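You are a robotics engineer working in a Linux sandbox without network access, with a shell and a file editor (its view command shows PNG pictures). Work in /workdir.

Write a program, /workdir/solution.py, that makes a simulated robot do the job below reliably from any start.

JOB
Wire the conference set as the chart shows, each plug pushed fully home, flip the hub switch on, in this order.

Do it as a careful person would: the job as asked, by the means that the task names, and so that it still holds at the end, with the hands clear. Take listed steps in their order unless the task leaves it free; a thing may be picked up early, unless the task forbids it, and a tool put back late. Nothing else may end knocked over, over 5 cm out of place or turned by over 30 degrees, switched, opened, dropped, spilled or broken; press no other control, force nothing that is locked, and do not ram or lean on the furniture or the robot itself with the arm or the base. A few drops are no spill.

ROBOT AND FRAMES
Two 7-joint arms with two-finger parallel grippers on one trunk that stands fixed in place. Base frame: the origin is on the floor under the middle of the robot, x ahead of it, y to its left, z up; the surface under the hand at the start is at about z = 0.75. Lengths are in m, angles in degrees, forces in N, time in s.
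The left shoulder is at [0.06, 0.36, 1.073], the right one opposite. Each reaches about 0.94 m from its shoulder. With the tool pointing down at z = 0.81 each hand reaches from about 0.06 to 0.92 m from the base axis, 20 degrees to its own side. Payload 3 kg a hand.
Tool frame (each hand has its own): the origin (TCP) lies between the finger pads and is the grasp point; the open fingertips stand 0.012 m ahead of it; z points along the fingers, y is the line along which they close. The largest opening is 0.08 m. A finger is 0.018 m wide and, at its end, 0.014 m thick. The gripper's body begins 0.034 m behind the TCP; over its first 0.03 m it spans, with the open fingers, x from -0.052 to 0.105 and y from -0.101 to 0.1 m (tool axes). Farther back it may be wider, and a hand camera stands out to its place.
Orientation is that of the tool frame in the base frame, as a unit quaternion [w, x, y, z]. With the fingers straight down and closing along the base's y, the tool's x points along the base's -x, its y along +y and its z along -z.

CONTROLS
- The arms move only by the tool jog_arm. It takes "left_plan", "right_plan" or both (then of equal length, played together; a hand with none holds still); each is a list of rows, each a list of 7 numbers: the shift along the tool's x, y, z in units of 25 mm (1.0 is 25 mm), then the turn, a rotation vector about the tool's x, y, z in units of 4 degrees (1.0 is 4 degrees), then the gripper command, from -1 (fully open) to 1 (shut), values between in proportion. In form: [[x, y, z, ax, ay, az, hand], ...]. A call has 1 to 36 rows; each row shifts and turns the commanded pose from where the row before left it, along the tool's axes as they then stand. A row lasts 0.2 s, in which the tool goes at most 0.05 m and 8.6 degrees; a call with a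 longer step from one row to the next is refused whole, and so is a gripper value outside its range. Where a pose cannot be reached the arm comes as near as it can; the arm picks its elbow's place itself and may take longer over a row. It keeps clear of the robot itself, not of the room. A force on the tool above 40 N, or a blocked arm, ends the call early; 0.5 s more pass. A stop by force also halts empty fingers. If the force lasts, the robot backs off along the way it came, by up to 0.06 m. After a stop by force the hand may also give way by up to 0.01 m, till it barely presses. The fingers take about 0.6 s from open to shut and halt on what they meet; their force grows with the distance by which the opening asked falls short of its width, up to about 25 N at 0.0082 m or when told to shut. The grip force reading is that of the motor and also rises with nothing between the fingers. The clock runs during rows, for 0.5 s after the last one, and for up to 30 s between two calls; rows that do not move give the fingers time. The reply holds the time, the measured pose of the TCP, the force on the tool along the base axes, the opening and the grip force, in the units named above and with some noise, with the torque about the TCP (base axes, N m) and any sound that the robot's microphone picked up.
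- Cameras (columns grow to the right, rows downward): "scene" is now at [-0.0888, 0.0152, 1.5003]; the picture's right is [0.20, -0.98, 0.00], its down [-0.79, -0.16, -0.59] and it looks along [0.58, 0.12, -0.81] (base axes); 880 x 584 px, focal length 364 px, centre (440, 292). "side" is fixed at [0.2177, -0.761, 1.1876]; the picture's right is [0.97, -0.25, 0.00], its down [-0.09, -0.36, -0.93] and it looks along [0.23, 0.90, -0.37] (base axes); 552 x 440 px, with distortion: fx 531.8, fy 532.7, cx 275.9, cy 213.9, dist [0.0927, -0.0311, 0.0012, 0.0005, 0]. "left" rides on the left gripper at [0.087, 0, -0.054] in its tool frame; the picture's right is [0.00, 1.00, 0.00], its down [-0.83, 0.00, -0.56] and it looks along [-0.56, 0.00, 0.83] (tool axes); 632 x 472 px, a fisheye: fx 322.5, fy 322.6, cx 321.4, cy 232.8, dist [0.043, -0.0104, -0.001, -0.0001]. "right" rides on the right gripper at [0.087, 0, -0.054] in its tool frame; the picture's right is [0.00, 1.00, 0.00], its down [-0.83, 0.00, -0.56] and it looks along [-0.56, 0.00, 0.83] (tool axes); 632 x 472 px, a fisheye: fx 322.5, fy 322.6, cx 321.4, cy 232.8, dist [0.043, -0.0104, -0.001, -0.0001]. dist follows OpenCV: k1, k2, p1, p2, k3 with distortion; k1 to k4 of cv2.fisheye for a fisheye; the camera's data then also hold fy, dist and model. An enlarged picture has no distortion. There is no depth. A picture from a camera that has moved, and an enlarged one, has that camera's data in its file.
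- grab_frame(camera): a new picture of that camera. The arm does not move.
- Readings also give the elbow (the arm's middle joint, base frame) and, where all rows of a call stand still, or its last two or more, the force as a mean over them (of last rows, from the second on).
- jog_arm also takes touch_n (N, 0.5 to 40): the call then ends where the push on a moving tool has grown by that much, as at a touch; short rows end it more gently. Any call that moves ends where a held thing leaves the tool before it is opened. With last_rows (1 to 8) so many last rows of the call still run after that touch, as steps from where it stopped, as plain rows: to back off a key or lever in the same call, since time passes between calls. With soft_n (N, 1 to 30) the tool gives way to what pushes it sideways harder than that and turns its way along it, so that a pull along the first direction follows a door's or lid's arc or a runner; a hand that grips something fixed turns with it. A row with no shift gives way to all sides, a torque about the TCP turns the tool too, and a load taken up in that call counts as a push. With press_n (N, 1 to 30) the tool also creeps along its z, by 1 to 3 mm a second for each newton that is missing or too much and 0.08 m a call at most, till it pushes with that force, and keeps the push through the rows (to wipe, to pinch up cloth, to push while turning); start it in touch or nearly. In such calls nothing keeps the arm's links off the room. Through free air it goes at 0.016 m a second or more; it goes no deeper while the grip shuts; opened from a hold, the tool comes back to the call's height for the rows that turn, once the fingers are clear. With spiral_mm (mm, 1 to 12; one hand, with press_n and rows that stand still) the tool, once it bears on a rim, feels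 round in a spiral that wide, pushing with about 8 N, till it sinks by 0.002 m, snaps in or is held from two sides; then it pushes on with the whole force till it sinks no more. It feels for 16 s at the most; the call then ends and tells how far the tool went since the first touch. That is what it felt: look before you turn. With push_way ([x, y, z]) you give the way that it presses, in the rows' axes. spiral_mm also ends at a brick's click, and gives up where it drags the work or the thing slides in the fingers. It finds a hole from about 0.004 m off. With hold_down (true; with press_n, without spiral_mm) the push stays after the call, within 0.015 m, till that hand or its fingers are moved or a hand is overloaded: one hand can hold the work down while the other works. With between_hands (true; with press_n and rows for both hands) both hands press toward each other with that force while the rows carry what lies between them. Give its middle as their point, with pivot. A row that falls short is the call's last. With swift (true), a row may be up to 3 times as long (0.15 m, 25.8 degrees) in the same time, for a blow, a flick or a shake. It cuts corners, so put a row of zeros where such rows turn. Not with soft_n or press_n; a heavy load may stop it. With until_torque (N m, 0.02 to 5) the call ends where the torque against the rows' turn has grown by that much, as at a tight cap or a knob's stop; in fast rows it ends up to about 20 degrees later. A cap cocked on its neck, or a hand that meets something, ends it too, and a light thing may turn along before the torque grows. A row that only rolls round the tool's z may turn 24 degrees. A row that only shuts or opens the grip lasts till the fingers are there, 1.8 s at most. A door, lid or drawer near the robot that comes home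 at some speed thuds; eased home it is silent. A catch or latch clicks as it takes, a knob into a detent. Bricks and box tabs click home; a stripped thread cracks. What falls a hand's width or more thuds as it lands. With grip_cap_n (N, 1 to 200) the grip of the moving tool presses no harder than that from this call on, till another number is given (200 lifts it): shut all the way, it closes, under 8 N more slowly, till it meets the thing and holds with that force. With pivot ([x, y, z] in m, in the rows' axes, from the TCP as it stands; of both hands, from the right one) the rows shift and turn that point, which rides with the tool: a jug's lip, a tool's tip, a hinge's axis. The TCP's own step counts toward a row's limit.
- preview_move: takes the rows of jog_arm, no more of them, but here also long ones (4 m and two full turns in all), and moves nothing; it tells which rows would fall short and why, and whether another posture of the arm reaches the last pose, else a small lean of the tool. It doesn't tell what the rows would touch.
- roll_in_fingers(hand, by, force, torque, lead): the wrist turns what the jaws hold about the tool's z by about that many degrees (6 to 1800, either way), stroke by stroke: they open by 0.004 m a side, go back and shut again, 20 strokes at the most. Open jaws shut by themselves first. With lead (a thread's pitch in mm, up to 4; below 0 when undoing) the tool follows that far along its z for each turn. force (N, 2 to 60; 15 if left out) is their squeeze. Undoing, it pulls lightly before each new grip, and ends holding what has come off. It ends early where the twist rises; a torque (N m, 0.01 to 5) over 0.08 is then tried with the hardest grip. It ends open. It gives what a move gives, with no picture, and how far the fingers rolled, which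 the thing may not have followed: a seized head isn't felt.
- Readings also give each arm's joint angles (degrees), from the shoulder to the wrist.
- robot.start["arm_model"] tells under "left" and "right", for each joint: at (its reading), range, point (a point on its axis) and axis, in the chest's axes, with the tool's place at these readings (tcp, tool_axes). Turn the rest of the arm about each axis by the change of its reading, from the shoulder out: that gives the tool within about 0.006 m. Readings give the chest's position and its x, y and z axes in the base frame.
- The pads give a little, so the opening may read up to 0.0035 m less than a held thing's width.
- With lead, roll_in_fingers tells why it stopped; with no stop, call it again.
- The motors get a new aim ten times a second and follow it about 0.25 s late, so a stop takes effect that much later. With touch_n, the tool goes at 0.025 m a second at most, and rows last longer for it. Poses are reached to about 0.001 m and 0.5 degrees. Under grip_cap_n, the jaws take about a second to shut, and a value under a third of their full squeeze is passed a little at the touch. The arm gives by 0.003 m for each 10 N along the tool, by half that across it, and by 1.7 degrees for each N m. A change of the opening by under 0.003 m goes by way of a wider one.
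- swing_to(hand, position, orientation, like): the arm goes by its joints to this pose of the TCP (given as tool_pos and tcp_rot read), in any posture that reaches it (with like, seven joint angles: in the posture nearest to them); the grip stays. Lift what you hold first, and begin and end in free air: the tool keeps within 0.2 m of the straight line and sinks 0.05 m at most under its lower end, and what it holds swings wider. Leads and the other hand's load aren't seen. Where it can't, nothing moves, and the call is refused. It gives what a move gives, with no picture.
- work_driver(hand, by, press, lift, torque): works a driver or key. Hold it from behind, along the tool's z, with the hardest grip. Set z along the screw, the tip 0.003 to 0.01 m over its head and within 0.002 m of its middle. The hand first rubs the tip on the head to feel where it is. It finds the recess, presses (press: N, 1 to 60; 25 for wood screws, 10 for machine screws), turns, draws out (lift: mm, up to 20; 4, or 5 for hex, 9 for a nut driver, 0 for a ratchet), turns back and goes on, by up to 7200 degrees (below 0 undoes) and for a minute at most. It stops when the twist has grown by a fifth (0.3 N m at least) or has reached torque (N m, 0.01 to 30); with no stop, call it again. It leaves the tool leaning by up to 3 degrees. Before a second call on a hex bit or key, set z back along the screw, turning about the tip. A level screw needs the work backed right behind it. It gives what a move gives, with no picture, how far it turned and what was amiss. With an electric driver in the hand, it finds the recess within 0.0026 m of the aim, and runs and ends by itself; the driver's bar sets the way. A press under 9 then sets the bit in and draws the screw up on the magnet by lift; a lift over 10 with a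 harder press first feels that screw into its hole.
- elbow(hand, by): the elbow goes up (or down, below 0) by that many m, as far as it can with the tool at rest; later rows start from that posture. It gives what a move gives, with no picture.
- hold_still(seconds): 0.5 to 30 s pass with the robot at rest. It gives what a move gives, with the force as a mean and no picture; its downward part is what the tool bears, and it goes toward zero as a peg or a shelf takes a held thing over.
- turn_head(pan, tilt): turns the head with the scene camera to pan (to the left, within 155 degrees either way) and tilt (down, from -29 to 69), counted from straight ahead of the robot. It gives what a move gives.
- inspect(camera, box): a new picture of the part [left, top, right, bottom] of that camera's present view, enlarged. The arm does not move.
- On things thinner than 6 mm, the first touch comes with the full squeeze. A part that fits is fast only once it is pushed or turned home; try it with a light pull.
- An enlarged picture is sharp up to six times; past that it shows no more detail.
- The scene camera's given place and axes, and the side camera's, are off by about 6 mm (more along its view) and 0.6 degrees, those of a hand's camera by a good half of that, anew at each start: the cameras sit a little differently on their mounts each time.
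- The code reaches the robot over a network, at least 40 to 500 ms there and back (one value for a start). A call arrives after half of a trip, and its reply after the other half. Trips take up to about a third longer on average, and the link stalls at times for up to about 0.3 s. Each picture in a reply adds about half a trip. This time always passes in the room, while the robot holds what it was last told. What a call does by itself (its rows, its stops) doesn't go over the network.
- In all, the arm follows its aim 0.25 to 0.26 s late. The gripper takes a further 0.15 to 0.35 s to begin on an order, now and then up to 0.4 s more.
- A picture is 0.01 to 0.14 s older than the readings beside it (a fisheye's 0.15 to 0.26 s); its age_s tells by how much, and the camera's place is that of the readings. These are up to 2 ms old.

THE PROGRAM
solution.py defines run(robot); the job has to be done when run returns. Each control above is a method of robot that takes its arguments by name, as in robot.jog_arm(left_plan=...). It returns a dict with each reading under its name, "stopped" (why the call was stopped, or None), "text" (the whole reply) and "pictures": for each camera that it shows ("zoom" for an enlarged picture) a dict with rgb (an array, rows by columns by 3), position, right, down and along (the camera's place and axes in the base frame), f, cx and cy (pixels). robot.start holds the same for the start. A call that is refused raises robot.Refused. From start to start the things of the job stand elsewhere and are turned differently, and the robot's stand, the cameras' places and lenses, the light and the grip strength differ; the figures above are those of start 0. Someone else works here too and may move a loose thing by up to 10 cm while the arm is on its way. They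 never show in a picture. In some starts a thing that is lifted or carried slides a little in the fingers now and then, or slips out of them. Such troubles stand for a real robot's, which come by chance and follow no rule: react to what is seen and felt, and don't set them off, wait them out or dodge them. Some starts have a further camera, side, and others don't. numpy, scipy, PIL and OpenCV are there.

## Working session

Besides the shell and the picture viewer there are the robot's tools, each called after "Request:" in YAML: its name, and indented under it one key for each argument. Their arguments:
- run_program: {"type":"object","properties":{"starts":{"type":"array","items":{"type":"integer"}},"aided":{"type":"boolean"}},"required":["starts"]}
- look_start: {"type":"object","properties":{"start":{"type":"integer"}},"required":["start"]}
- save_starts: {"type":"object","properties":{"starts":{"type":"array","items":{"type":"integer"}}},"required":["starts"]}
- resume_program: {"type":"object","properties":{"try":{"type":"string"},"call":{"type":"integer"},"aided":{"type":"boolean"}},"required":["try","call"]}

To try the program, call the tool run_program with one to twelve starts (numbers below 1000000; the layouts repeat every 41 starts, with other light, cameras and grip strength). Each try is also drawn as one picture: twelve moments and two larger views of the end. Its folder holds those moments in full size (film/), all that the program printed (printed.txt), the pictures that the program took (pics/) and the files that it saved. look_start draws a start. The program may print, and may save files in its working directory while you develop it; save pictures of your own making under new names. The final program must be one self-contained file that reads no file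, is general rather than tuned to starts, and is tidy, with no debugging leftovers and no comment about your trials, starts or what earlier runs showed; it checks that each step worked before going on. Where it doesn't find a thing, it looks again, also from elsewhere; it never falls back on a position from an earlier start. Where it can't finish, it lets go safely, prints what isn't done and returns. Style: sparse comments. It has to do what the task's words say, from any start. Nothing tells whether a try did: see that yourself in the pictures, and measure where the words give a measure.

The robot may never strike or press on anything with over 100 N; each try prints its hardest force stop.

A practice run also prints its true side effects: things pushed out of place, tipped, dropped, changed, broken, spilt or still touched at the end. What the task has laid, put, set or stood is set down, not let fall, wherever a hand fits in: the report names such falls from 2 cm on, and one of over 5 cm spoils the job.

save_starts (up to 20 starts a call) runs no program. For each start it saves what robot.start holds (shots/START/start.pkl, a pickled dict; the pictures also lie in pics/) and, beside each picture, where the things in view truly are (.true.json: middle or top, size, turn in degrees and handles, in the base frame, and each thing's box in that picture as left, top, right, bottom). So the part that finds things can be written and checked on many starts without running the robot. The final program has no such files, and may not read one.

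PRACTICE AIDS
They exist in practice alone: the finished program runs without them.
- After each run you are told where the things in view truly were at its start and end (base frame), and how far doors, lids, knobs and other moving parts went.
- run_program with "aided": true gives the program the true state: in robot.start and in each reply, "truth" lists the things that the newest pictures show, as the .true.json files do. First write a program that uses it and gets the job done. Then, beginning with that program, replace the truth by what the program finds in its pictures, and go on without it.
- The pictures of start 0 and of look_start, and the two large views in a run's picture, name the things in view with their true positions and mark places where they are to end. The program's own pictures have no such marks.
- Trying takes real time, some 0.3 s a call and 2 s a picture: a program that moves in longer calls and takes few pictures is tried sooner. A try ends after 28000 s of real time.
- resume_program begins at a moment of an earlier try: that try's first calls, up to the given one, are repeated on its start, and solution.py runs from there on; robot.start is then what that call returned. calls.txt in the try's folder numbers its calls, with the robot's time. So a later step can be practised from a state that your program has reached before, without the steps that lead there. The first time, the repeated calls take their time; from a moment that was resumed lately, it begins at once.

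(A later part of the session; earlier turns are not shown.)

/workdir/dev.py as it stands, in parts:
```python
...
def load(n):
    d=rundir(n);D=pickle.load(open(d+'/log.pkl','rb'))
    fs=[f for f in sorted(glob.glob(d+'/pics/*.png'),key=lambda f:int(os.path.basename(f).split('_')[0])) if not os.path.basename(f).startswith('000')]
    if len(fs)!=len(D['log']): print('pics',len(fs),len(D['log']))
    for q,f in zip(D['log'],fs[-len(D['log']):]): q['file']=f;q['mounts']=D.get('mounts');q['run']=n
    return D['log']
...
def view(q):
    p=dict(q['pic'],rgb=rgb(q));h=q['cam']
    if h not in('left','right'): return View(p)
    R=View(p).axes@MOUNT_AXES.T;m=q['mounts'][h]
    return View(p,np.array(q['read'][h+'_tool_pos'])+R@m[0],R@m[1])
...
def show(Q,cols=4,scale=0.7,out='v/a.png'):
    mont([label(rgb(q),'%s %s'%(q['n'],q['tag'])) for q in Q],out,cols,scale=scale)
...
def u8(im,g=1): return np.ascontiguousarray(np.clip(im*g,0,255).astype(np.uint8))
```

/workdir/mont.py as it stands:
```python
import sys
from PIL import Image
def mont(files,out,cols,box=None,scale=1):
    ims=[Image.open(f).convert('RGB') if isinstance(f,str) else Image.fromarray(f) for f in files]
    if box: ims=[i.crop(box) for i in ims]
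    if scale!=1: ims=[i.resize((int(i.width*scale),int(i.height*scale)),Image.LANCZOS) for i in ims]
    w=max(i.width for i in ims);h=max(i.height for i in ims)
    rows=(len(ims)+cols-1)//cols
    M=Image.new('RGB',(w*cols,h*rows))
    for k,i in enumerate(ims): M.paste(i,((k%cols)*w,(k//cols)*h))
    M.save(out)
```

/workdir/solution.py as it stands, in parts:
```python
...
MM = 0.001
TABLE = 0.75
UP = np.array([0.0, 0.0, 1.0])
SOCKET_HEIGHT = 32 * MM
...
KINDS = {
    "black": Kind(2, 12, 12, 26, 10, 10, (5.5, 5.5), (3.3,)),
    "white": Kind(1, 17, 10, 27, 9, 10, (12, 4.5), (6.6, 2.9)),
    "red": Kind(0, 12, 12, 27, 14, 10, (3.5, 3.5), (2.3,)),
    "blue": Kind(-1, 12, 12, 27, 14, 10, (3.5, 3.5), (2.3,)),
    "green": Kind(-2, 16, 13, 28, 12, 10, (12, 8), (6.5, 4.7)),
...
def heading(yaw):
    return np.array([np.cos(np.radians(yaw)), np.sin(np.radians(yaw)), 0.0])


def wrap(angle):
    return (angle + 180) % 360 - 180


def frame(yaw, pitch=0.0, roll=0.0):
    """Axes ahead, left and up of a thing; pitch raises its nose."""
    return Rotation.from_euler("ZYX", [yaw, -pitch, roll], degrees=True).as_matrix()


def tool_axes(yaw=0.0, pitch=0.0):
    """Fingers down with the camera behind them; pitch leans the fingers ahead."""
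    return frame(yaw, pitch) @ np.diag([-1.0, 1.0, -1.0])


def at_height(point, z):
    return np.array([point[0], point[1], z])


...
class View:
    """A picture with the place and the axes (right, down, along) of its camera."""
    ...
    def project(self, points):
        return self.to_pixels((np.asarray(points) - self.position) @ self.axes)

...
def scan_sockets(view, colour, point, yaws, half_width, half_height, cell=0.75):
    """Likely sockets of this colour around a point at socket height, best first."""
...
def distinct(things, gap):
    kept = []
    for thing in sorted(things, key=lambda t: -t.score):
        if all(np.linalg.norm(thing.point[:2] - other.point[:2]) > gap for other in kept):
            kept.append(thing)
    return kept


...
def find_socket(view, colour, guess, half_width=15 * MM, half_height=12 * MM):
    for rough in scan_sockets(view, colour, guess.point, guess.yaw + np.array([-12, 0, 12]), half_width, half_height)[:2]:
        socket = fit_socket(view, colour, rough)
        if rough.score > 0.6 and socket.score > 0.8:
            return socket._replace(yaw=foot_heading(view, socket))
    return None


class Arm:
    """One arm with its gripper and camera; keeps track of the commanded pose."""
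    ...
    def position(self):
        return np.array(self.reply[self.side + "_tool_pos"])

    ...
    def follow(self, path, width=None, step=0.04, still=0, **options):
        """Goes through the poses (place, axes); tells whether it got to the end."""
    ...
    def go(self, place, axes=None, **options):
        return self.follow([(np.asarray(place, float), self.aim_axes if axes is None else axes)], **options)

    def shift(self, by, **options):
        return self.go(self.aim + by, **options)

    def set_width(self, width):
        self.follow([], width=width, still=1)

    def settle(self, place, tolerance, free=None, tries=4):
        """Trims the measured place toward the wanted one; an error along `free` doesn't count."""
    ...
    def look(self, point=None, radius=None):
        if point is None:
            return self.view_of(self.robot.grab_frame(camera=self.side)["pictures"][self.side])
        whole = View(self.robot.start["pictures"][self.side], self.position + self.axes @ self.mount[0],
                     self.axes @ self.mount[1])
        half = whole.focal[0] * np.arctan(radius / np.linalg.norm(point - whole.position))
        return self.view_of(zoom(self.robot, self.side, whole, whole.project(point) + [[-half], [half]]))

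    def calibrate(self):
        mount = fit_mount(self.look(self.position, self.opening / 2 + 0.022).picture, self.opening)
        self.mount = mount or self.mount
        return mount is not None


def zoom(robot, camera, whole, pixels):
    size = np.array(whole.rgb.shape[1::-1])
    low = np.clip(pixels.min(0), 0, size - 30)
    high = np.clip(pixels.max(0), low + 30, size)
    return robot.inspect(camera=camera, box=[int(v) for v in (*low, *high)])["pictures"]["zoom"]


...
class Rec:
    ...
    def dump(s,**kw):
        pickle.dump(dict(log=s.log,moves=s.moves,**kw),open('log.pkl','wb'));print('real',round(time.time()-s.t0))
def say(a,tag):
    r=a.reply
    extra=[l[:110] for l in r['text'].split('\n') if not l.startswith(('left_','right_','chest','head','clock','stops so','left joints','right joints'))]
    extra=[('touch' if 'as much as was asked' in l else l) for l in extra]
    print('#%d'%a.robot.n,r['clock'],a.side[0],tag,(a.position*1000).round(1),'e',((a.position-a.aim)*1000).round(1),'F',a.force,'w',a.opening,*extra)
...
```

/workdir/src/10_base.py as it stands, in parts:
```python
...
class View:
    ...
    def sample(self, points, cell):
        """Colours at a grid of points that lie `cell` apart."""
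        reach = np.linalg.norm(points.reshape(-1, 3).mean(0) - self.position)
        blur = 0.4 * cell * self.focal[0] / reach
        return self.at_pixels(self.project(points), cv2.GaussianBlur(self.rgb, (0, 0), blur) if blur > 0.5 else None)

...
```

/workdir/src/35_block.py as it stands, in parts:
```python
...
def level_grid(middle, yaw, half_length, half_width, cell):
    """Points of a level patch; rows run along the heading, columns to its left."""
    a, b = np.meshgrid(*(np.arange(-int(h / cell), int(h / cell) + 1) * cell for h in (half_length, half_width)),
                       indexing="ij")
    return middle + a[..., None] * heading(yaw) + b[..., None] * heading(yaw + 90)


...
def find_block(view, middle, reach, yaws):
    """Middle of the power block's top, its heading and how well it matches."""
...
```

```bash
cd /workdir && cat > src/e4.py <<'E'
def run(robot):
    robot=Rec(robot)
    A={h:Arm(robot,h) for h in ('left','right')}
    try: main(robot,A)
    finally: robot.dump(mounts={h:a.mount for h,a in A.items()})
def park(a):
    a.follow([(at_height(a.aim,max(a.aim[2],0.86)),a.aim_axes),(np.array([0.45,0.33*a.sign,1.1]),tool_axes())],width=0.03,still=1,step=0.048)
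def block(robot,a,b):
    for p,pit in (((0.62,0.40,1.0),0),((0.72,0.40,0.98),-12),((0.70,0.33,0.98),-12)):
        a.go(p,tool_axes(0,pit),width=0.08,still=1);say(a,'view');print(a.joints);robot.tag='block'
        v=a.look(b.point,0.09);b=find_block(v,b.point,0.03,b.yaw+np.array([-5,0,5]));print(b)
        robot.tag='wide';a.look()
    R=tool_axes(b.yaw,-12)
    a.go(b.point+[0,0,0.07],R,still=1);robot.tag='block';b=find_block(a.look(b.point,0.08),b.point,0.02,b.yaw+np.array([-5,0,5]));print(b)
    R=tool_axes(b.yaw,-12)
    a.go(b.point+[0,0,0.022],R,still=1);a.settle(b.point+[0,0,0.022],0.001,UP)
    a.go(b.point-[0,0,0.010],touch_n=4,step=0.004);say(a,'down');print(a.joints)
    a.set_width(0);say(a,'shut')
    a.shift([0,0,0.14],step=0.015,still=3);say(a,'lift');robot.tag='wide';a.look()
    R=tool_axes(0,-12)
    a.follow([(np.array([0.70,0.40,0.94]),R),(np.array([0.55,0.39,0.94]),R),(np.array([0.55,0.39,0.81]),R)],step=0.015,still=3);say(a,'over');print(a.joints)
    robot.tag='scene';robot.grab_frame(camera='scene')
    a.shift([0,0,-0.025],touch_n=4,step=0.002);say(a,'set')
    a.set_width(0.08);a.shift([0,0,0.1]);park(a)
def main(robot,A):
    for a in A.values():
        park(a);robot.tag='cal';print(a.calibrate())
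    whole=View(robot.start['pictures']['scene'])
    def scene():
        robot.tag='scene'
        return View(zoom(robot,'scene',whole,whole.project(np.array([[x,y,0.76] for x in (0.33,0.68) for y in (-0.42,0.5)]))))
    v=scene();S={}
    b=find_block(whole,np.array([0.72,0.38,0.806]),0.17,np.arange(-60,61,5))
    if b.point[0]>0.7:
        block(robot,A['left'],b);scene();return
    for c in KINDS:
        S[c]=distinct([s for y in np.arange(-0.35,0.5,0.16) for s in scan_sockets(v,c,np.array([0.585,y,0.782]),[-14,-7,0,7,14],0.085,0.045)],0.02)[:4]
    cur=None
    for c in ['black','white','green']:
            k=KINDS[c]
            s=min(S[c][:2],key=lambda s:abs(s.point[1]))
            robot.tag='truth';robot.grab_frame(camera='scene')
            P=[t for t in robot.truth if t['name']==c+' plug' and t['centre'][2]<0.775]
            t=min(P,key=lambda t:abs(t['centre'][1]-s.point[1]))
            p=np.array(t['centre']);yaw=wrap(t['yaw']+90)
            if abs(yaw)>90: yaw=wrap(yaw+180)
            a=A['left' if p[1]>0 else 'right']
            pitch=0
            L=(k.body+k.pin+k.boot)*MM
            front=p+(L/2-k.pin*MM)*heading(yaw);back=0.017
            g=at_height(front-back*heading(yaw),0.764);R=tool_axes(yaw,pitch)
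            ys=yaw-np.sign(yaw)*90
            a.go(g+[0,0,0.19],tool_axes(ys,10),width=0.08);a.go(g+[0,0,0.07]-0.06*heading(ys),still=1);robot.tag='side '+c;a.look(p,0.035)
            a.go(g+[0,0,0.13]+0.01*heading(yaw),tool_axes(yaw,-25),width=0.08,still=1);robot.tag='top '+c;a.look(p,0.035)
            a.go(g+[0,0,0.08]-0.005*heading(yaw),R,width=(k.width+7)*MM,still=1);robot.tag='hover '+c;a.look(p,0.075)
            a.go(g+[0,0,0.016],still=1);a.settle(g+[0,0,0.016],0.0008,UP)
            a.shift([0,0,-0.022],touch_n=3,step=0.002);say(a,'touch');print(a.joints)
            tz=a.position[2]-(0.0122+0.005*np.sin(np.radians(pitch)))
            if abs(tz-TABLE)<0.002: a.table=tz
            a.shift([0,0,0.001]);a.set_width(0);say(a,'shut')
            dz=a.position[2]-a.table-k.height*MM/2
            robot.tag='held0 '+c;a.look(a.position,0.03)
            s=s._replace(point=at_height(s.point,a.table+SOCKET_HEIGHT))
            st=at_height(s.point-0.06*heading(s.yaw)+0.045*a.sign*heading(s.yaw+90),0.86)
            a.follow([(at_height(a.aim,0.82),R),(st,tool_axes(s.yaw,pitch))],step=0.02,still=1);say(a,'standoff')
            robot.tag='standoff '+c;s=find_socket(a.look(s.point,0.06),c,s,0.025,0.02)
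            print(s);u=heading(s.yaw);l=heading(s.yaw+90)
            home=s.point-back*u+[0,0,dz];pre=home-(k.pin+6)*MM*u
            robot.tag='held1 '+c;a.look(a.position,0.03);a.follow([(pre-0.01*u+0.025*UP,tool_axes(s.yaw,pitch)),(pre,tool_axes(s.yaw,pitch))],step=0.02,still=1);a.settle(pre,0.0005,u);say(a,'pre')
            robot.tag='pre '+c;v=a.look(a.position,0.03)
            for o in [(0,0),(1.2,0),(-1.2,0),(2.4,0),(-2.4,0),(0,1.2),(0,-1.2),(0,2.4),(0,-2.4)]:
                q=pre+(o[0]*l+o[1]*UP)*MM
                a.go(q);a.settle(q,0.0004,u,tries=2);e0=(a.position-pre)@frame(s.yaw)*1000
                ok=a.shift(0.012*u,touch_n=6,step=0.002)
                print(c,o,'from',e0.round(1),'to',((a.position-home)@frame(s.yaw)*1000).round(1),a.force,ok,'snap' in a.reply['text'])
                a.go(a.aim+((pre-a.aim)@u)*u)
            q=pre+(2.5*l+2.5*UP+3*u)*MM;a.go(q);t0=a.reply['clock']
            a.follow([],still=3,press_n=15,spiral_mm=6,push_way=(a.aim_axes.T@u).tolist());say(a,'spiral');print(a.reply['text'][-500:],a.reply['clock']-t0,((a.position-home)@frame(s.yaw)*1000).round(1))
            a.shift(0.003*u);say(a,'push');a.go(a.position)
            for j in range(4): a.shift(-0.001*u);say(a,'pull')
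            a.shift(0.008*u,touch_n=20,step=0.002);say(a,'push')
            a.go(a.position);a.set_width((k.width+7)*MM);say(a,'open')
            robot.tag='in '+c;a.look(a.position,0.04)
            a.follow([(a.aim+[0,0,0.03]-0.005*u,a.aim_axes),(a.aim+[0,0,0.06]-0.02*u,a.aim_axes)],step=0.02,still=1);say(a,'away')
            robot.tag='after '+c;a.look(s.point,0.04);a.shift([-0.05,0,0])
            park(a)
    scene()
E
cat src/{10_base,20_mount,30_socket,35_block,50_arm,rec,e4}.py > solution.py
```

```text
(no output)
```

Request:
run_program:
  starts: [7,3]
  aided: true

```text
start 7: the program ran to its end; ended at 40 s after 28 calls; force stops 0; side effects: none; picture: runs/007_start7/film.png
truly, at the start (base frame, m): black lead middle [0.304, 0.274, 0.752]; black plug middle [0.427, 0.341, 0.756], turned -76.0 degrees; black plug middle [0.444, 0.271, 0.756], turned -76.0 degrees; white lead middle [0.383, -0.13, 0.753]; white plug middle [0.52, -0.14, 0.755], turned -108.0 degrees; white plug middle [0.501, -0.209, 0.755], turned -109.0 degrees; red lead middle [0.371, -0.028, 0.754]; red plug middle [0.51, 0.01, 0.756], turned -91.0 degrees; red plug middle [0.506, -0.06, 0.756], turned -88.0 degrees; blue lead middle [0.335, 0.077, 0.753]; blue plug middle [0.442, 0.173, 0.756], turned -63.0 degrees; blue plug middle [0.47, 0.107, 0.756], turned -65.0 degrees; green lead middle [0.338, -0.267, 0.752]; green plug middle [0.476, -0.299, 0.756], turned -118.0 degrees; green plug middle [0.442, -0.363, 0.756], turned -118.0 degrees; hub switch middle [0.613, -0.033, 0.814], slid to 0.0 (shut 0.0, open 0.012)
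truly, at the end (base frame, m): black lead middle [0.304, 0.274, 0.752]; black plug middle [0.427, 0.341, 0.756], turned -76.0 degrees; black plug middle [0.444, 0.271, 0.756], turned -76.0 degrees; white lead middle [0.383, -0.13, 0.753]; white plug middle [0.52, -0.14, 0.755], turned -108.0 degrees; white plug middle [0.501, -0.209, 0.755], turned -109.0 degrees; red lead middle [0.371, -0.028, 0.754]; red plug middle [0.51, 0.01, 0.756], turned -91.0 degrees; red plug middle [0.506, -0.06, 0.756], turned -88.0 degrees; blue lead middle [0.335, 0.077, 0.753]; blue plug middle [0.442, 0.173, 0.756], turned -63.0 degrees; blue plug middle [0.47, 0.107, 0.756], turned -65.0 degrees; green lead middle [0.338, -0.267, 0.752]; green plug middle [0.476, -0.299, 0.756], turned -118.0 degrees; green plug middle [0.442, -0.363, 0.756], turned -118.0 degrees; hub switch middle [0.613, -0.033, 0.814], slid to 0.0 (shut 0.0, open 0.012)
truly, parts that move: hub switch slides from 0 (shut) to 12 (open) mm: 0 at the start, 0 to 0 on the way, 0 at the end
True
True
#6 8.3 l view [619.6 399.4 998.9] e [-0.4 -0.6 -1.1] F [-0.7 -0.9 -0.2] w 0.0803
[  0.    6.8  -4.2 121.    0.6  52.2  -4.5]
Socket(point=array([0.7678, 0.3584, 0.806 ]), yaw=np.float64(-17.0), score=0.6990941762924194)
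#9 10.7 l view [719.6 402.4 982.3] e [-0.4  2.4  2.3] F [ 0.1 -0.3  0.5] w 0.0803
[-0.6 31.8 -3.7 84.5  1.3 75.7 -4.5]
Socket(point=array([0.7678, 0.3584, 0.806 ]), yaw=np.float64(-17.0), score=0.659370481967926)
#12 12.8 l view [699.9 331.3 981.6] e [-0.1  1.3  1.6] F [ 0.9 -0.6  0.1] w 0.0803
[ 3.9 27.8 -1.8 90.8  1.4 73.2  1.5]
Socket(point=array([0.7677, 0.358 , 0.806 ]), yaw=np.float64(-17.0), score=0.63331538438797)
Socket(point=array([0.7508, 0.3542, 0.806 ]), yaw=np.float64(-17.0), score=0.5678331851959229)
#18 18.6 l down [751.5 353.8 818.8] e [0. 0. 0.] F [0.7 0.1 0.1] w 0.0803 touch
[  1.7  49.8  -0.6  78.7  -3.1  63.  -13.9]
#19 20.3 l shut [751.5 352.7 818.8] e [ 0.  -1.1  0. ] F [-0.1 -0.1  1. ] w 0.0
#20 23.6 l lift [749.2 354.9 959.6] e [-2.3  1.1  0.8] F [ 0.2 -0.2 -0.2] w 0.0
#22 30.2 l over [551.3 391.3 810.3] e [1.3 1.3 0.3] F [-0.8  0.1 -0.4] w 0.0
[ -0.3  22.6  -3.  129.8   0.7  39.5  -3.9]
#24 33.8 l set [550.5 391.1 785.9] e [0.5 1.1 0.9] F [-0.1  0.5 -0.1] w 0.0
real 50

start 3: the program ran to its end; ended at 327 s after 248 calls; force stops 0; side effects: none; picture: runs/007_start3/film.png
truly, at the start (base frame, m): black lead middle [0.351, 0.347, 0.752]; black plug middle [0.486, 0.31, 0.756], turned -120.0 degrees; black plug middle [0.45, 0.248, 0.756], turned -120.0 degrees; white lead middle [0.369, -0.249, 0.752]; white plug middle [0.473, -0.156, 0.755], turned -63.0 degrees; white plug middle [0.505, -0.221, 0.755], turned -63.0 degrees; red lead middle [0.4, 0.003, 0.752]; red plug middle [0.541, 0.024, 0.756], turned -96.0 degrees; red plug middle [0.533, -0.048, 0.756], turned -96.0 degrees; blue lead middle [0.363, 0.157, 0.752]; blue plug middle [0.503, 0.176, 0.756], turned -97.0 degrees; blue plug middle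 [0.494, 0.105, 0.756], turned -97.0 degrees; green lead middle [0.381, -0.384, 0.752]; green plug middle [0.482, -0.284, 0.756], turned -60.0 degrees; green plug middle [0.518, -0.347, 0.756], turned -60.0 degrees; hub switch middle [0.629, -0.041, 0.814], slid to 0.0 (shut 0.0, open 0.012)
truly, at the end (base frame, m): black lead middle [0.416, 0.16, 0.76]; black plug middle [0.492, 0.31, 0.756], turned -53.0 degrees; black plug middle [0.579, 0.089, 0.782], turned -90.0 degrees; white lead middle [0.43, -0.05, 0.759]; white plug middle [0.578, 0.051, 0.782], turned -89.0 degrees; white plug middle [0.511, -0.219, 0.755], turned -134.0 degrees; red lead middle [0.4, 0.003, 0.752]; red plug middle [0.541, 0.024, 0.756], turned -96.0 degrees; red plug middle [0.533, -0.048, 0.756], turned -96.0 degrees; blue lead middle [0.363, 0.157, 0.752]; blue plug middle [0.503, 0.176, 0.756], turned -97.0 degrees; blue plug middle [0.494, 0.105, 0.756], turned -97.0 degrees; green lead middle [0.435, -0.173, 0.759]; green plug middle [0.581, -0.063, 0.782], turned -90.0 degrees; green plug middle [0.523, -0.345, 0.756], turned -132.0 degrees; hub switch middle [0.63, -0.041, 0.814], slid to 0.0 (shut 0.0, open 0.012)
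truly, parts that move: hub switch slides from 0 (shut) to 12 (open) mm: 0 at the start, 0 to 0 on the way, 0 at the end
 0.3 -0.3  0.1] w 0.015
Socket(point=array([ 0.5919, -0.0624,  0.7822]), yaw=np.float64(-0.12313255185724611), score=np.float64(0.9777639227432972))
#185 246.6 r pre [555.3 -62.1 788.4] e [-1.6 -0.3  0.5] F [0.3 0.1 0. ] w 0.015
green (0, 0) from [-0.5 -0.6 -0.6] to [-6.7  0.5 -0.4] [-3.  -0.5  0.1] True False
green (1.2, 0) from [-0.5  1.4  0.5] to [-8.1  0.3 -0.2] [-3.9 -2.6 -1. ] True False
green (-1.2, 0) from [-0.9 -1.  -0.1] to [-7.4 -0.2 -0.4] [-3.   1.   0.7] True False
green (2.4, 0) from [-0.7  2.4  0.5] to [-12.6   3.2  -0.2] [-1.8 -0.5 -0.5] False False
green (-2.4, 0) from [ 0.6 -2.6  0.3] to [-12.6  -2.4  -1.8] [-0.2 -0.9 -0.1] False False
green (0, 1.2) from [-0.1  0.1  1. ] to [-7.4 -0.2  0.1] [-2.6 -0.2 -4.2] True False
green (0, -1.2) from [-0.2 -0.  -1.2] to [-9.6 -0.  -0.4] [ 0.7 -1.   2. ] False False
green (0, 2.4) from [-0.6  0.2  1.9] to [-10.   -0.8   0.1] [ 1.2 -0.4 -3.8] False False
green (0, -2.4) from [-0.3 -0.3 -1.9] to [-10.3  -0.   -2.1] [-0.5 -0.4  0.2] False False
#233 309.4 r spiral [577.5 -62.8 789.5] e [0. 0. 0.] F [-0.6  0.6  0.5] w 0.015 the right tool went since the first touch: [0.0139, -0.0031, -0.0011] heard: snap stopped in row 3 (right hand): it sank and bears again, or is held from two sides; the commanded pose is now t
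t angles: [12.1, 36.0, 17.2, 114.8, -18.4, 32.6, 42.2]
right_elbow: [0.2972, -0.2835, 1.2859]
right joints allow a turn about the tool's z of: [120.0, -280.0]
the right tool went since the first touch: [0.0139, -0.0031, -0.0011]
chest position: [-0.0002, 0.0001, 1.0729]
chest axes: [[1.0, 0.0, 0.0], [0.0, 1.0, 0.0], [0.0, 0.0, 1.0]]
head pan, tilt: [1.4, 54.3]
heard: snap
stopped in row 3 (right hand): it sank and bears again, or is held from two sides; the commanded pose is now the measured one 7.2999999999999545 [ 2.6 -0.4  0.6]
#234 310.4 r push [577.5 -62.8 789.6] e [-3.   0.   0.1] F [-8.2 -0.8  3. ] w 0.015
#236 312.3 r pull [577.5 -62.8 789.5] e [ 1.  -0.  -0.1] F [ 2.6  0.2 -0.3] w 0.015
#237 313.3 r pull [577.4 -62.8 789.5] e [ 1.9 -0.  -0.1] F [ 5.1  1.2 -1.9] w 0.015
#238 314.2 r pull [576.7 -62.9 789.6] e [ 2.2 -0.1  0. ] F [ 5.9  1.8 -1.9] w 0.015
#239 315.2 r pull [576.3 -62.9 789.6] e [ 2.8 -0.1  0. ] F [ 7.7  2.  -2.8] w 0.015
#240 317.2 r push [577.6 -63.  789.7] e [0. 0. 0.] F [ 0.  -0.1  0.3] w 0.015 touch
#242 319.5 r open [577.6 -63.  789.7] e [0. 0. 0.] F [ 0.7 -0.3  0.1] w 0.0229
#244 321.7 r away [556.3 -63.6 848.7] e [-1.3 -0.6 -1. ] F [-0.5 -0.3  1.3] w 0.0229
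real 614
```

```bash
cd /workdir && grep -v '^\(right\|left\|chest\|head\|t angles\|the \|heard\)' runs/007_start3/printed.txt | cut -c1-220 | head -62; cat > t1.py <<'E'
exec(open('dev.py').read())
Q=load('runs/007_start7')
show([q for q in Q if q['tag'].split()[0] in('block','wide')],cols=4,scale=0.6)
Q=load('runs/007_start3')
show([q for q in Q if q['tag'].split()[0] in('side','top','hover','held0','pre')],cols=5,scale=0.6,out='v/b.png')
E
python3 t1.py
```

```text
True
True
#16 26.8 l touch [446.2 249.6 762.4] e [0. 0. 0.] F [0.6 1.  1.3] w 0.0186 touch
[ -6.2  21.7  14.7 151.  -34.9   9.7  12. ]
#18 28.9 l shut [446.4 249.6 763.1] e [ 0.2  0.  -0.3] F [ 0.4 -0.3 -0.1] w 0.0107
#20 32.5 l standoff [541.7 130.9 861.6] e [ 0.1 -0.1  1.6] F [ 0.2  0.2 -0.1] w 0.0107
Socket(point=array([0.5922, 0.0888, 0.7822]), yaw=np.float64(-0.23935806428968395), score=np.float64(0.991179891239588))
#27 39.3 l pre [558.5  88.4 788.9] e [-0.7 -0.4  0.9] F [-0.7  0.  -0.4] w 0.0107
black (0, 0) from [ 0.4 -0.5 -0.5] to [-10.8   0.   -0.1] [-0.7  0.2  1.9] False False
black (1.2, 0) from [-0.2  1.4 -0.3] to [-9.4  0.5  0.1] [-0.7 -2.7  1.4] False False
black (-1.2, 0) from [-0.3 -1.7 -0.2] to [-10.5  -0.2  -0.2] [ 0.8  2.5 -0.1] False False
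black (2.4, 0) from [ 0.2  2.2 -0.3] to [-10.2   2.3  -0.2] [ 0.1  0.7 -1.2] False False
black (-2.4, 0) from [ 1.3 -2.6 -0.2] to [-9.8 -2.2  0.2] [-2.1 -0.1 -0.8] False False
black (0, 1.2) from [0.1 0.6 1.3] to [-6.4  1.4  0.4] [ 4.3  0.5 -3.2] False False
black (0, -1.2) from [ 0.1 -0.5 -1.3] to [-8.2  1.  -0.1] [0.1 2.8 2.2] False False
black (0, 2.4) from [-0.8 -0.2  2.5] to [-9.1  1.   0.4] [-0.5  0.8 -3.6] False False
black (0, -2.4) from [-0.7 -0.7 -3. ] to [-9.9  0.2 -2.9] [-1.   0.1  0.5] False False
#71 94.7 l spiral [574.6  89.8 789.9] e [0. 0. 0.] F [-0.4  1.   0.1] w 0.0107 the left tool went since the first touch: [0.0058, -0.0002, 0.0002] heard: snap stopped in row 3 (left hand): it sank and bears again, or is 
ht_joint angles: [3.3, -29.2, 0.9, 143.4, 0.5, 65.7, 3.8]
stopped in row 3 (left hand): it sank and bears again, or is held from two sides; the commanded pose is now the measured one 4.400000000000006 [-0.6  1.   0.8]
#72 95.6 l push [574.6  89.8 789.9] e [-3.  0.  0.] F [-11.    3.1   2.9] w 0.0107
#74 97.5 l pull [574.6  89.8 789.8] e [ 1.  -0.  -0.1] F [-0.5 -0.4 -0.7] w 0.0107
#75 98.5 l pull [574.6  89.8 789.8] e [ 2.  -0.  -0.1] F [ 3.2 -0.5 -2.2] w 0.0107
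#76 99.5 l pull [574.5  89.8 789.8] e [ 2.9 -0.  -0.1] F [ 5.5 -1.4 -2.4] w 0.0107
#77 100.4 l pull [573.4  89.7 789.3] e [ 2.8 -0.1 -0.6] F [ 7.2 -0.9 -1.4] w 0.0107
#78 102.2 l push [574.7  90.  789.5] e [-3.9  0.2 -0.4] F [-14.8   4.5   5.2] w 0.0107
#80 105.0 l open [574.7  90.1 789.4] e [ 0.   0.1 -0.1] F [ 0.4 -1.   0.3] w 0.0191
#82 107.1 l away [554.4  90.8 849.1] e [-0.3  0.7 -0.4] F [ 0.5 -0.3 -0.7] w 0.0191
#97 129.8 r touch [ 470.5 -156.7  762.5] e [0. 0. 0.] F [ 0.4 -0.1  1.2] w 0.0242 touch
[ 14.6  25.    8.8 142.3 -16.1  13.8  11.2]
#99 132.1 r shut [ 470.5 -157.7  763.2] e [ 0.  -1.  -0.3] F [-0.1 -0.2 -0.1] w 0.0161
#101 135.9 r standoff [541.3   1.6 859.2] e [-0.3 -1.  -0.8] F [-0.3  0.3  0.1] w 0.0161
Socket(point=array([0.5929, 0.0518, 0.7823]), yaw=np.float64(-0.9368807257717652), score=np.float64(0.9876589310695384))
#105 139.9 r pre [561.6  52.1 790.4] e [ 0.7 -0.3 -0.6] F [-0.9  0.3  0.4] w 0.0161
white (0, 0) from [ 0.6 -0.4 -0.1] to [-6.   0.3 -0.6] [ 0.8 -0.5 -1.1] False False
white (1.2, 0) from [-0.3  1.4 -1. ] to [-6.7  0.6 -0.7] [ 0.1 -0.2 -1.6] False False
white (-1.2, 0) from [ 0.1 -1.1  0.2] to [-8.1 -0.4 -0.9] [ 0.1  1.3 -0.3] False False
white (2.4, 0) from [-0.2  2.1 -0.2] to [-9.3  2.3 -0.6] [ 0.   0.1 -0.2] False False
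white (-2.4, 0) from [ 0.4 -2.6 -0.2] to [-9.1 -2.3 -1.6] [-1.   0.4  0.9] False False
white (0, 1.2) from [ 0.8 -0.7  1.5] to [-7.8 -0.8 -0.4] [-0.3  0.5 -2.3] False False
white (0, -1.2) from [-0.7  0.2 -0.3] to [-7.   0.4 -0.7] [-1.  -0.2 -0.4] False False
white (0, 2.4) from [0.7 0.  2.5] to [-7.7 -0.7  0.2] [ 0.9  0.2 -2.8] False False
white (0, -2.4) from [-0.7 -0.2 -2. ] to [-8.1 -0.2 -1.1] [-0.2  0.6  1.4] False False
#149 199.3 r spiral [576.1  52.1 790.1] e [0. 0. 0.] F [-0.6  0.3  1. ] w 0.0161 the right tool went since the first touch: [0.0091, -0.0032, -0.0016] heard: snap stopped in row 3 (right hand): it sank and bears again, o
joint angles: [30.3, 43.0, 8.9, 99.4, -8.9, 39.3, 44.7]
stopped in row 3 (right hand): it sank and bears again, or is held from two sides; the commanded pose is now the measured one 7.100000000000023 [ 0.2  0.  -0.1]
#150 200.3 r push [576.1  52.1 790.1] e [-3.  0.  0.] F [-8.5 -1.7  2.4] w 0.0161
#152 202.2 r pull [576.1  52.1 790.1] e [ 1. -0.  0.] F [ 0.3  0.8 -1. ] w 0.0161
#153 203.2 r pull [576.   52.1 790. ] e [ 1.9 -0.  -0.1] F [ 5.1  1.  -1.5] w 0.0161
#154 204.3 r pull [576.   52.1 790. ] e [ 2.9 -0.  -0.1] F [ 5.6  1.6 -1.9] w 0.0161
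#155 205.3 r pull [575.5  51.9 789.9] e [ 3.4 -0.3 -0.2] F [ 7.   2.3 -2.1] w 0.0161
#156 207.1 r push [575.7  51.9 790. ] e [-4.4 -0.1 -0.1] F [-8.1 -1.3  3.2] w 0.0161
#158 209.4 r open [575.2  51.7 789.5] e [-0.5 -0.2 -0.5] F [0.1 0.4 0.1] w 0.0242
#160 211.6 r away [554.6  52.9 851.3] e [-1.1  0.7  1.3] F [ 0.8  0.  -0.2] w 0.0242
#174 233.3 r touch [ 478.4 -286.1  762.4] e [0. 0. 0.] F [ 0.   0.  -0.4] w 0.0235 touch
[ -8.   23.   12.5 147.7 -27.2  11.1   0.5]
#176 235.6 r shut [ 477.6 -286.1  763.4] e [-0.8  0.   0. ] F [ 0.5 -0.7 -1.2] w 0.015
#178 239.7 r standoff [ 539.8 -111.6  859.6] e [-1.  -0.3 -0.4] F [ 0.3 -0.3  0.1] w 0.015
Socket(point=array([ 0.5919, -0.0624,  0.7822]), yaw=np.float64(-0.12313255185724611), score=np.float64(0.9777639227432972))
#185 246.6 r pre [555.3 -62.1 788.4] e [-1.6 -0.3  0.5] F [0.3 0.1 0. ] w 0.015
green (0, 0) from [-0.5 -0.6 -0.6] to [-6.7  0.5 -0.4] [-3.  -0.5  0.1] True False
green (1.2, 0) from [-0.5  1.4  0.5] to [-8.1  0.3 -0.2] [-3.9 -2.6 -1. ] True False
```

View /workdir/v/a.png

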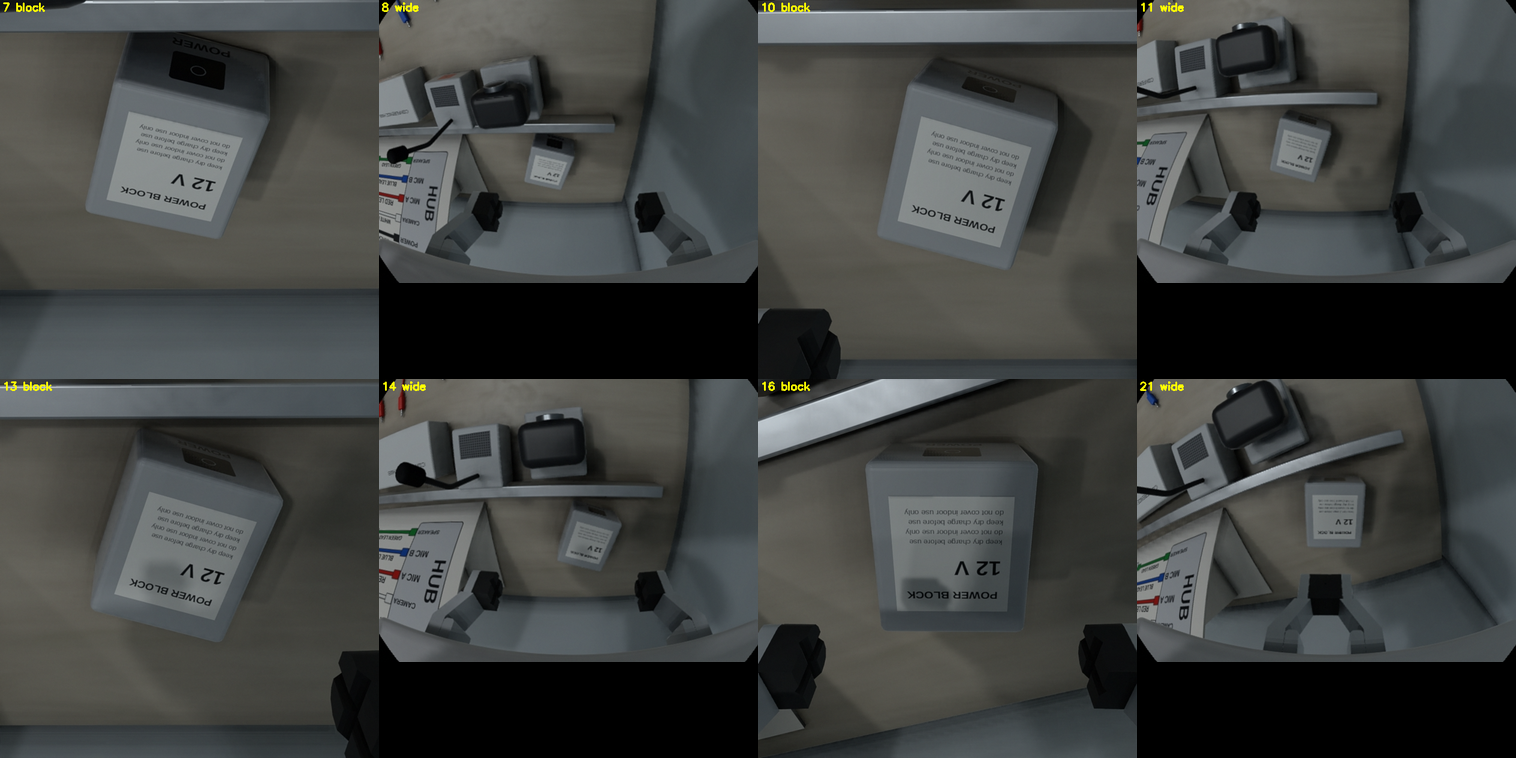

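View /workdir/v/b.png

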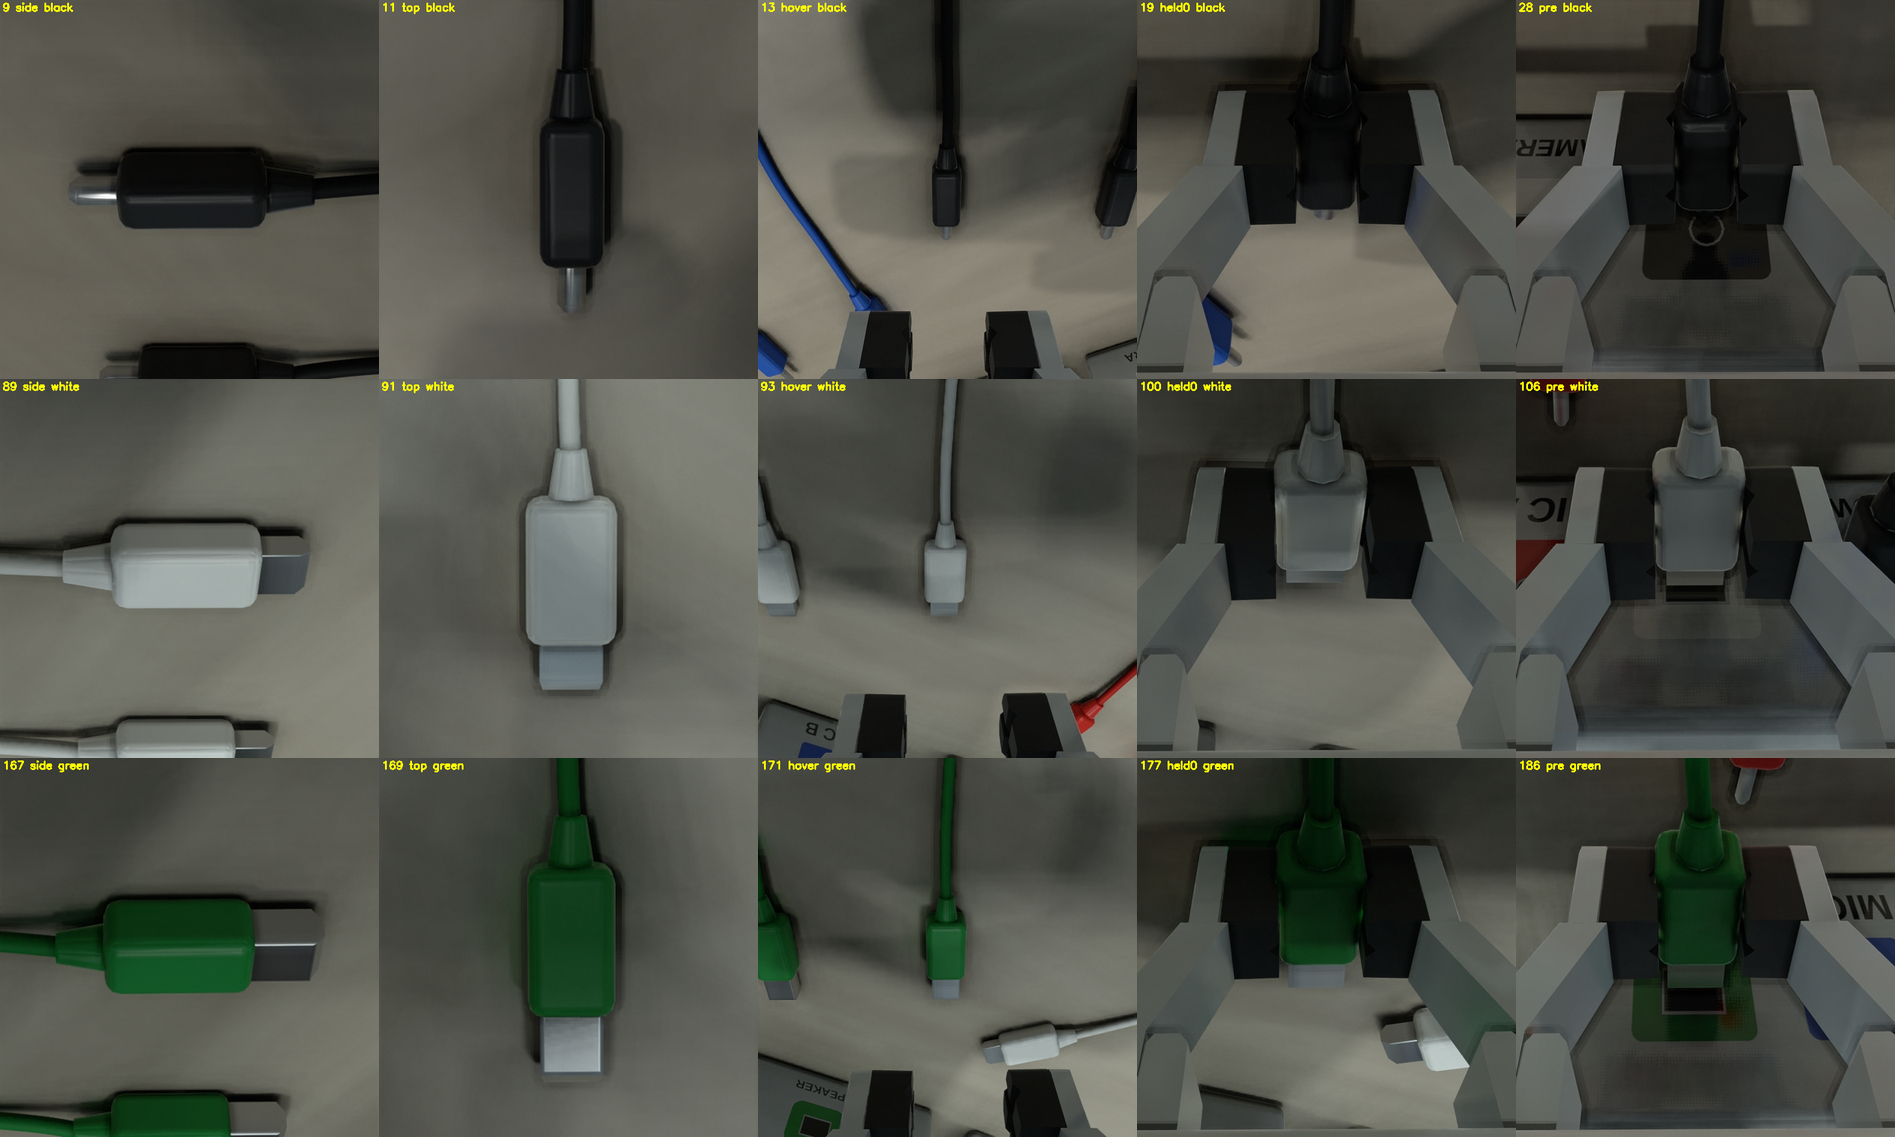

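```bash
cd /workdir
cat > t1.py <<'E'
exec(open('dev.py').read())
ims=[]
def dots(im,step):
    c=im.shape[0]//2,im.shape[1]//2
    for x in range(c[1]%step,im.shape[1],step):
        for y in range(c[0]%step,im.shape[0],step): cv2.circle(im,(x,y),1,(255,255,0) if (y,x)!=c else (255,0,0),-1)
    return im
for q in load('runs/007_start7'):
    if q['tag']!='block':continue
    g=level_grid(np.array([0.7678,0.3584,0.806]),-17,0.06,0.05,0.2*MM)
    ims.append(dots(u8(view(q).sample(g,0.2*MM)[::-1,::-1],1.8),50))
mont(ims,'v/a.png',4)
E
python3 t1.py
```

```text
(no output)
```

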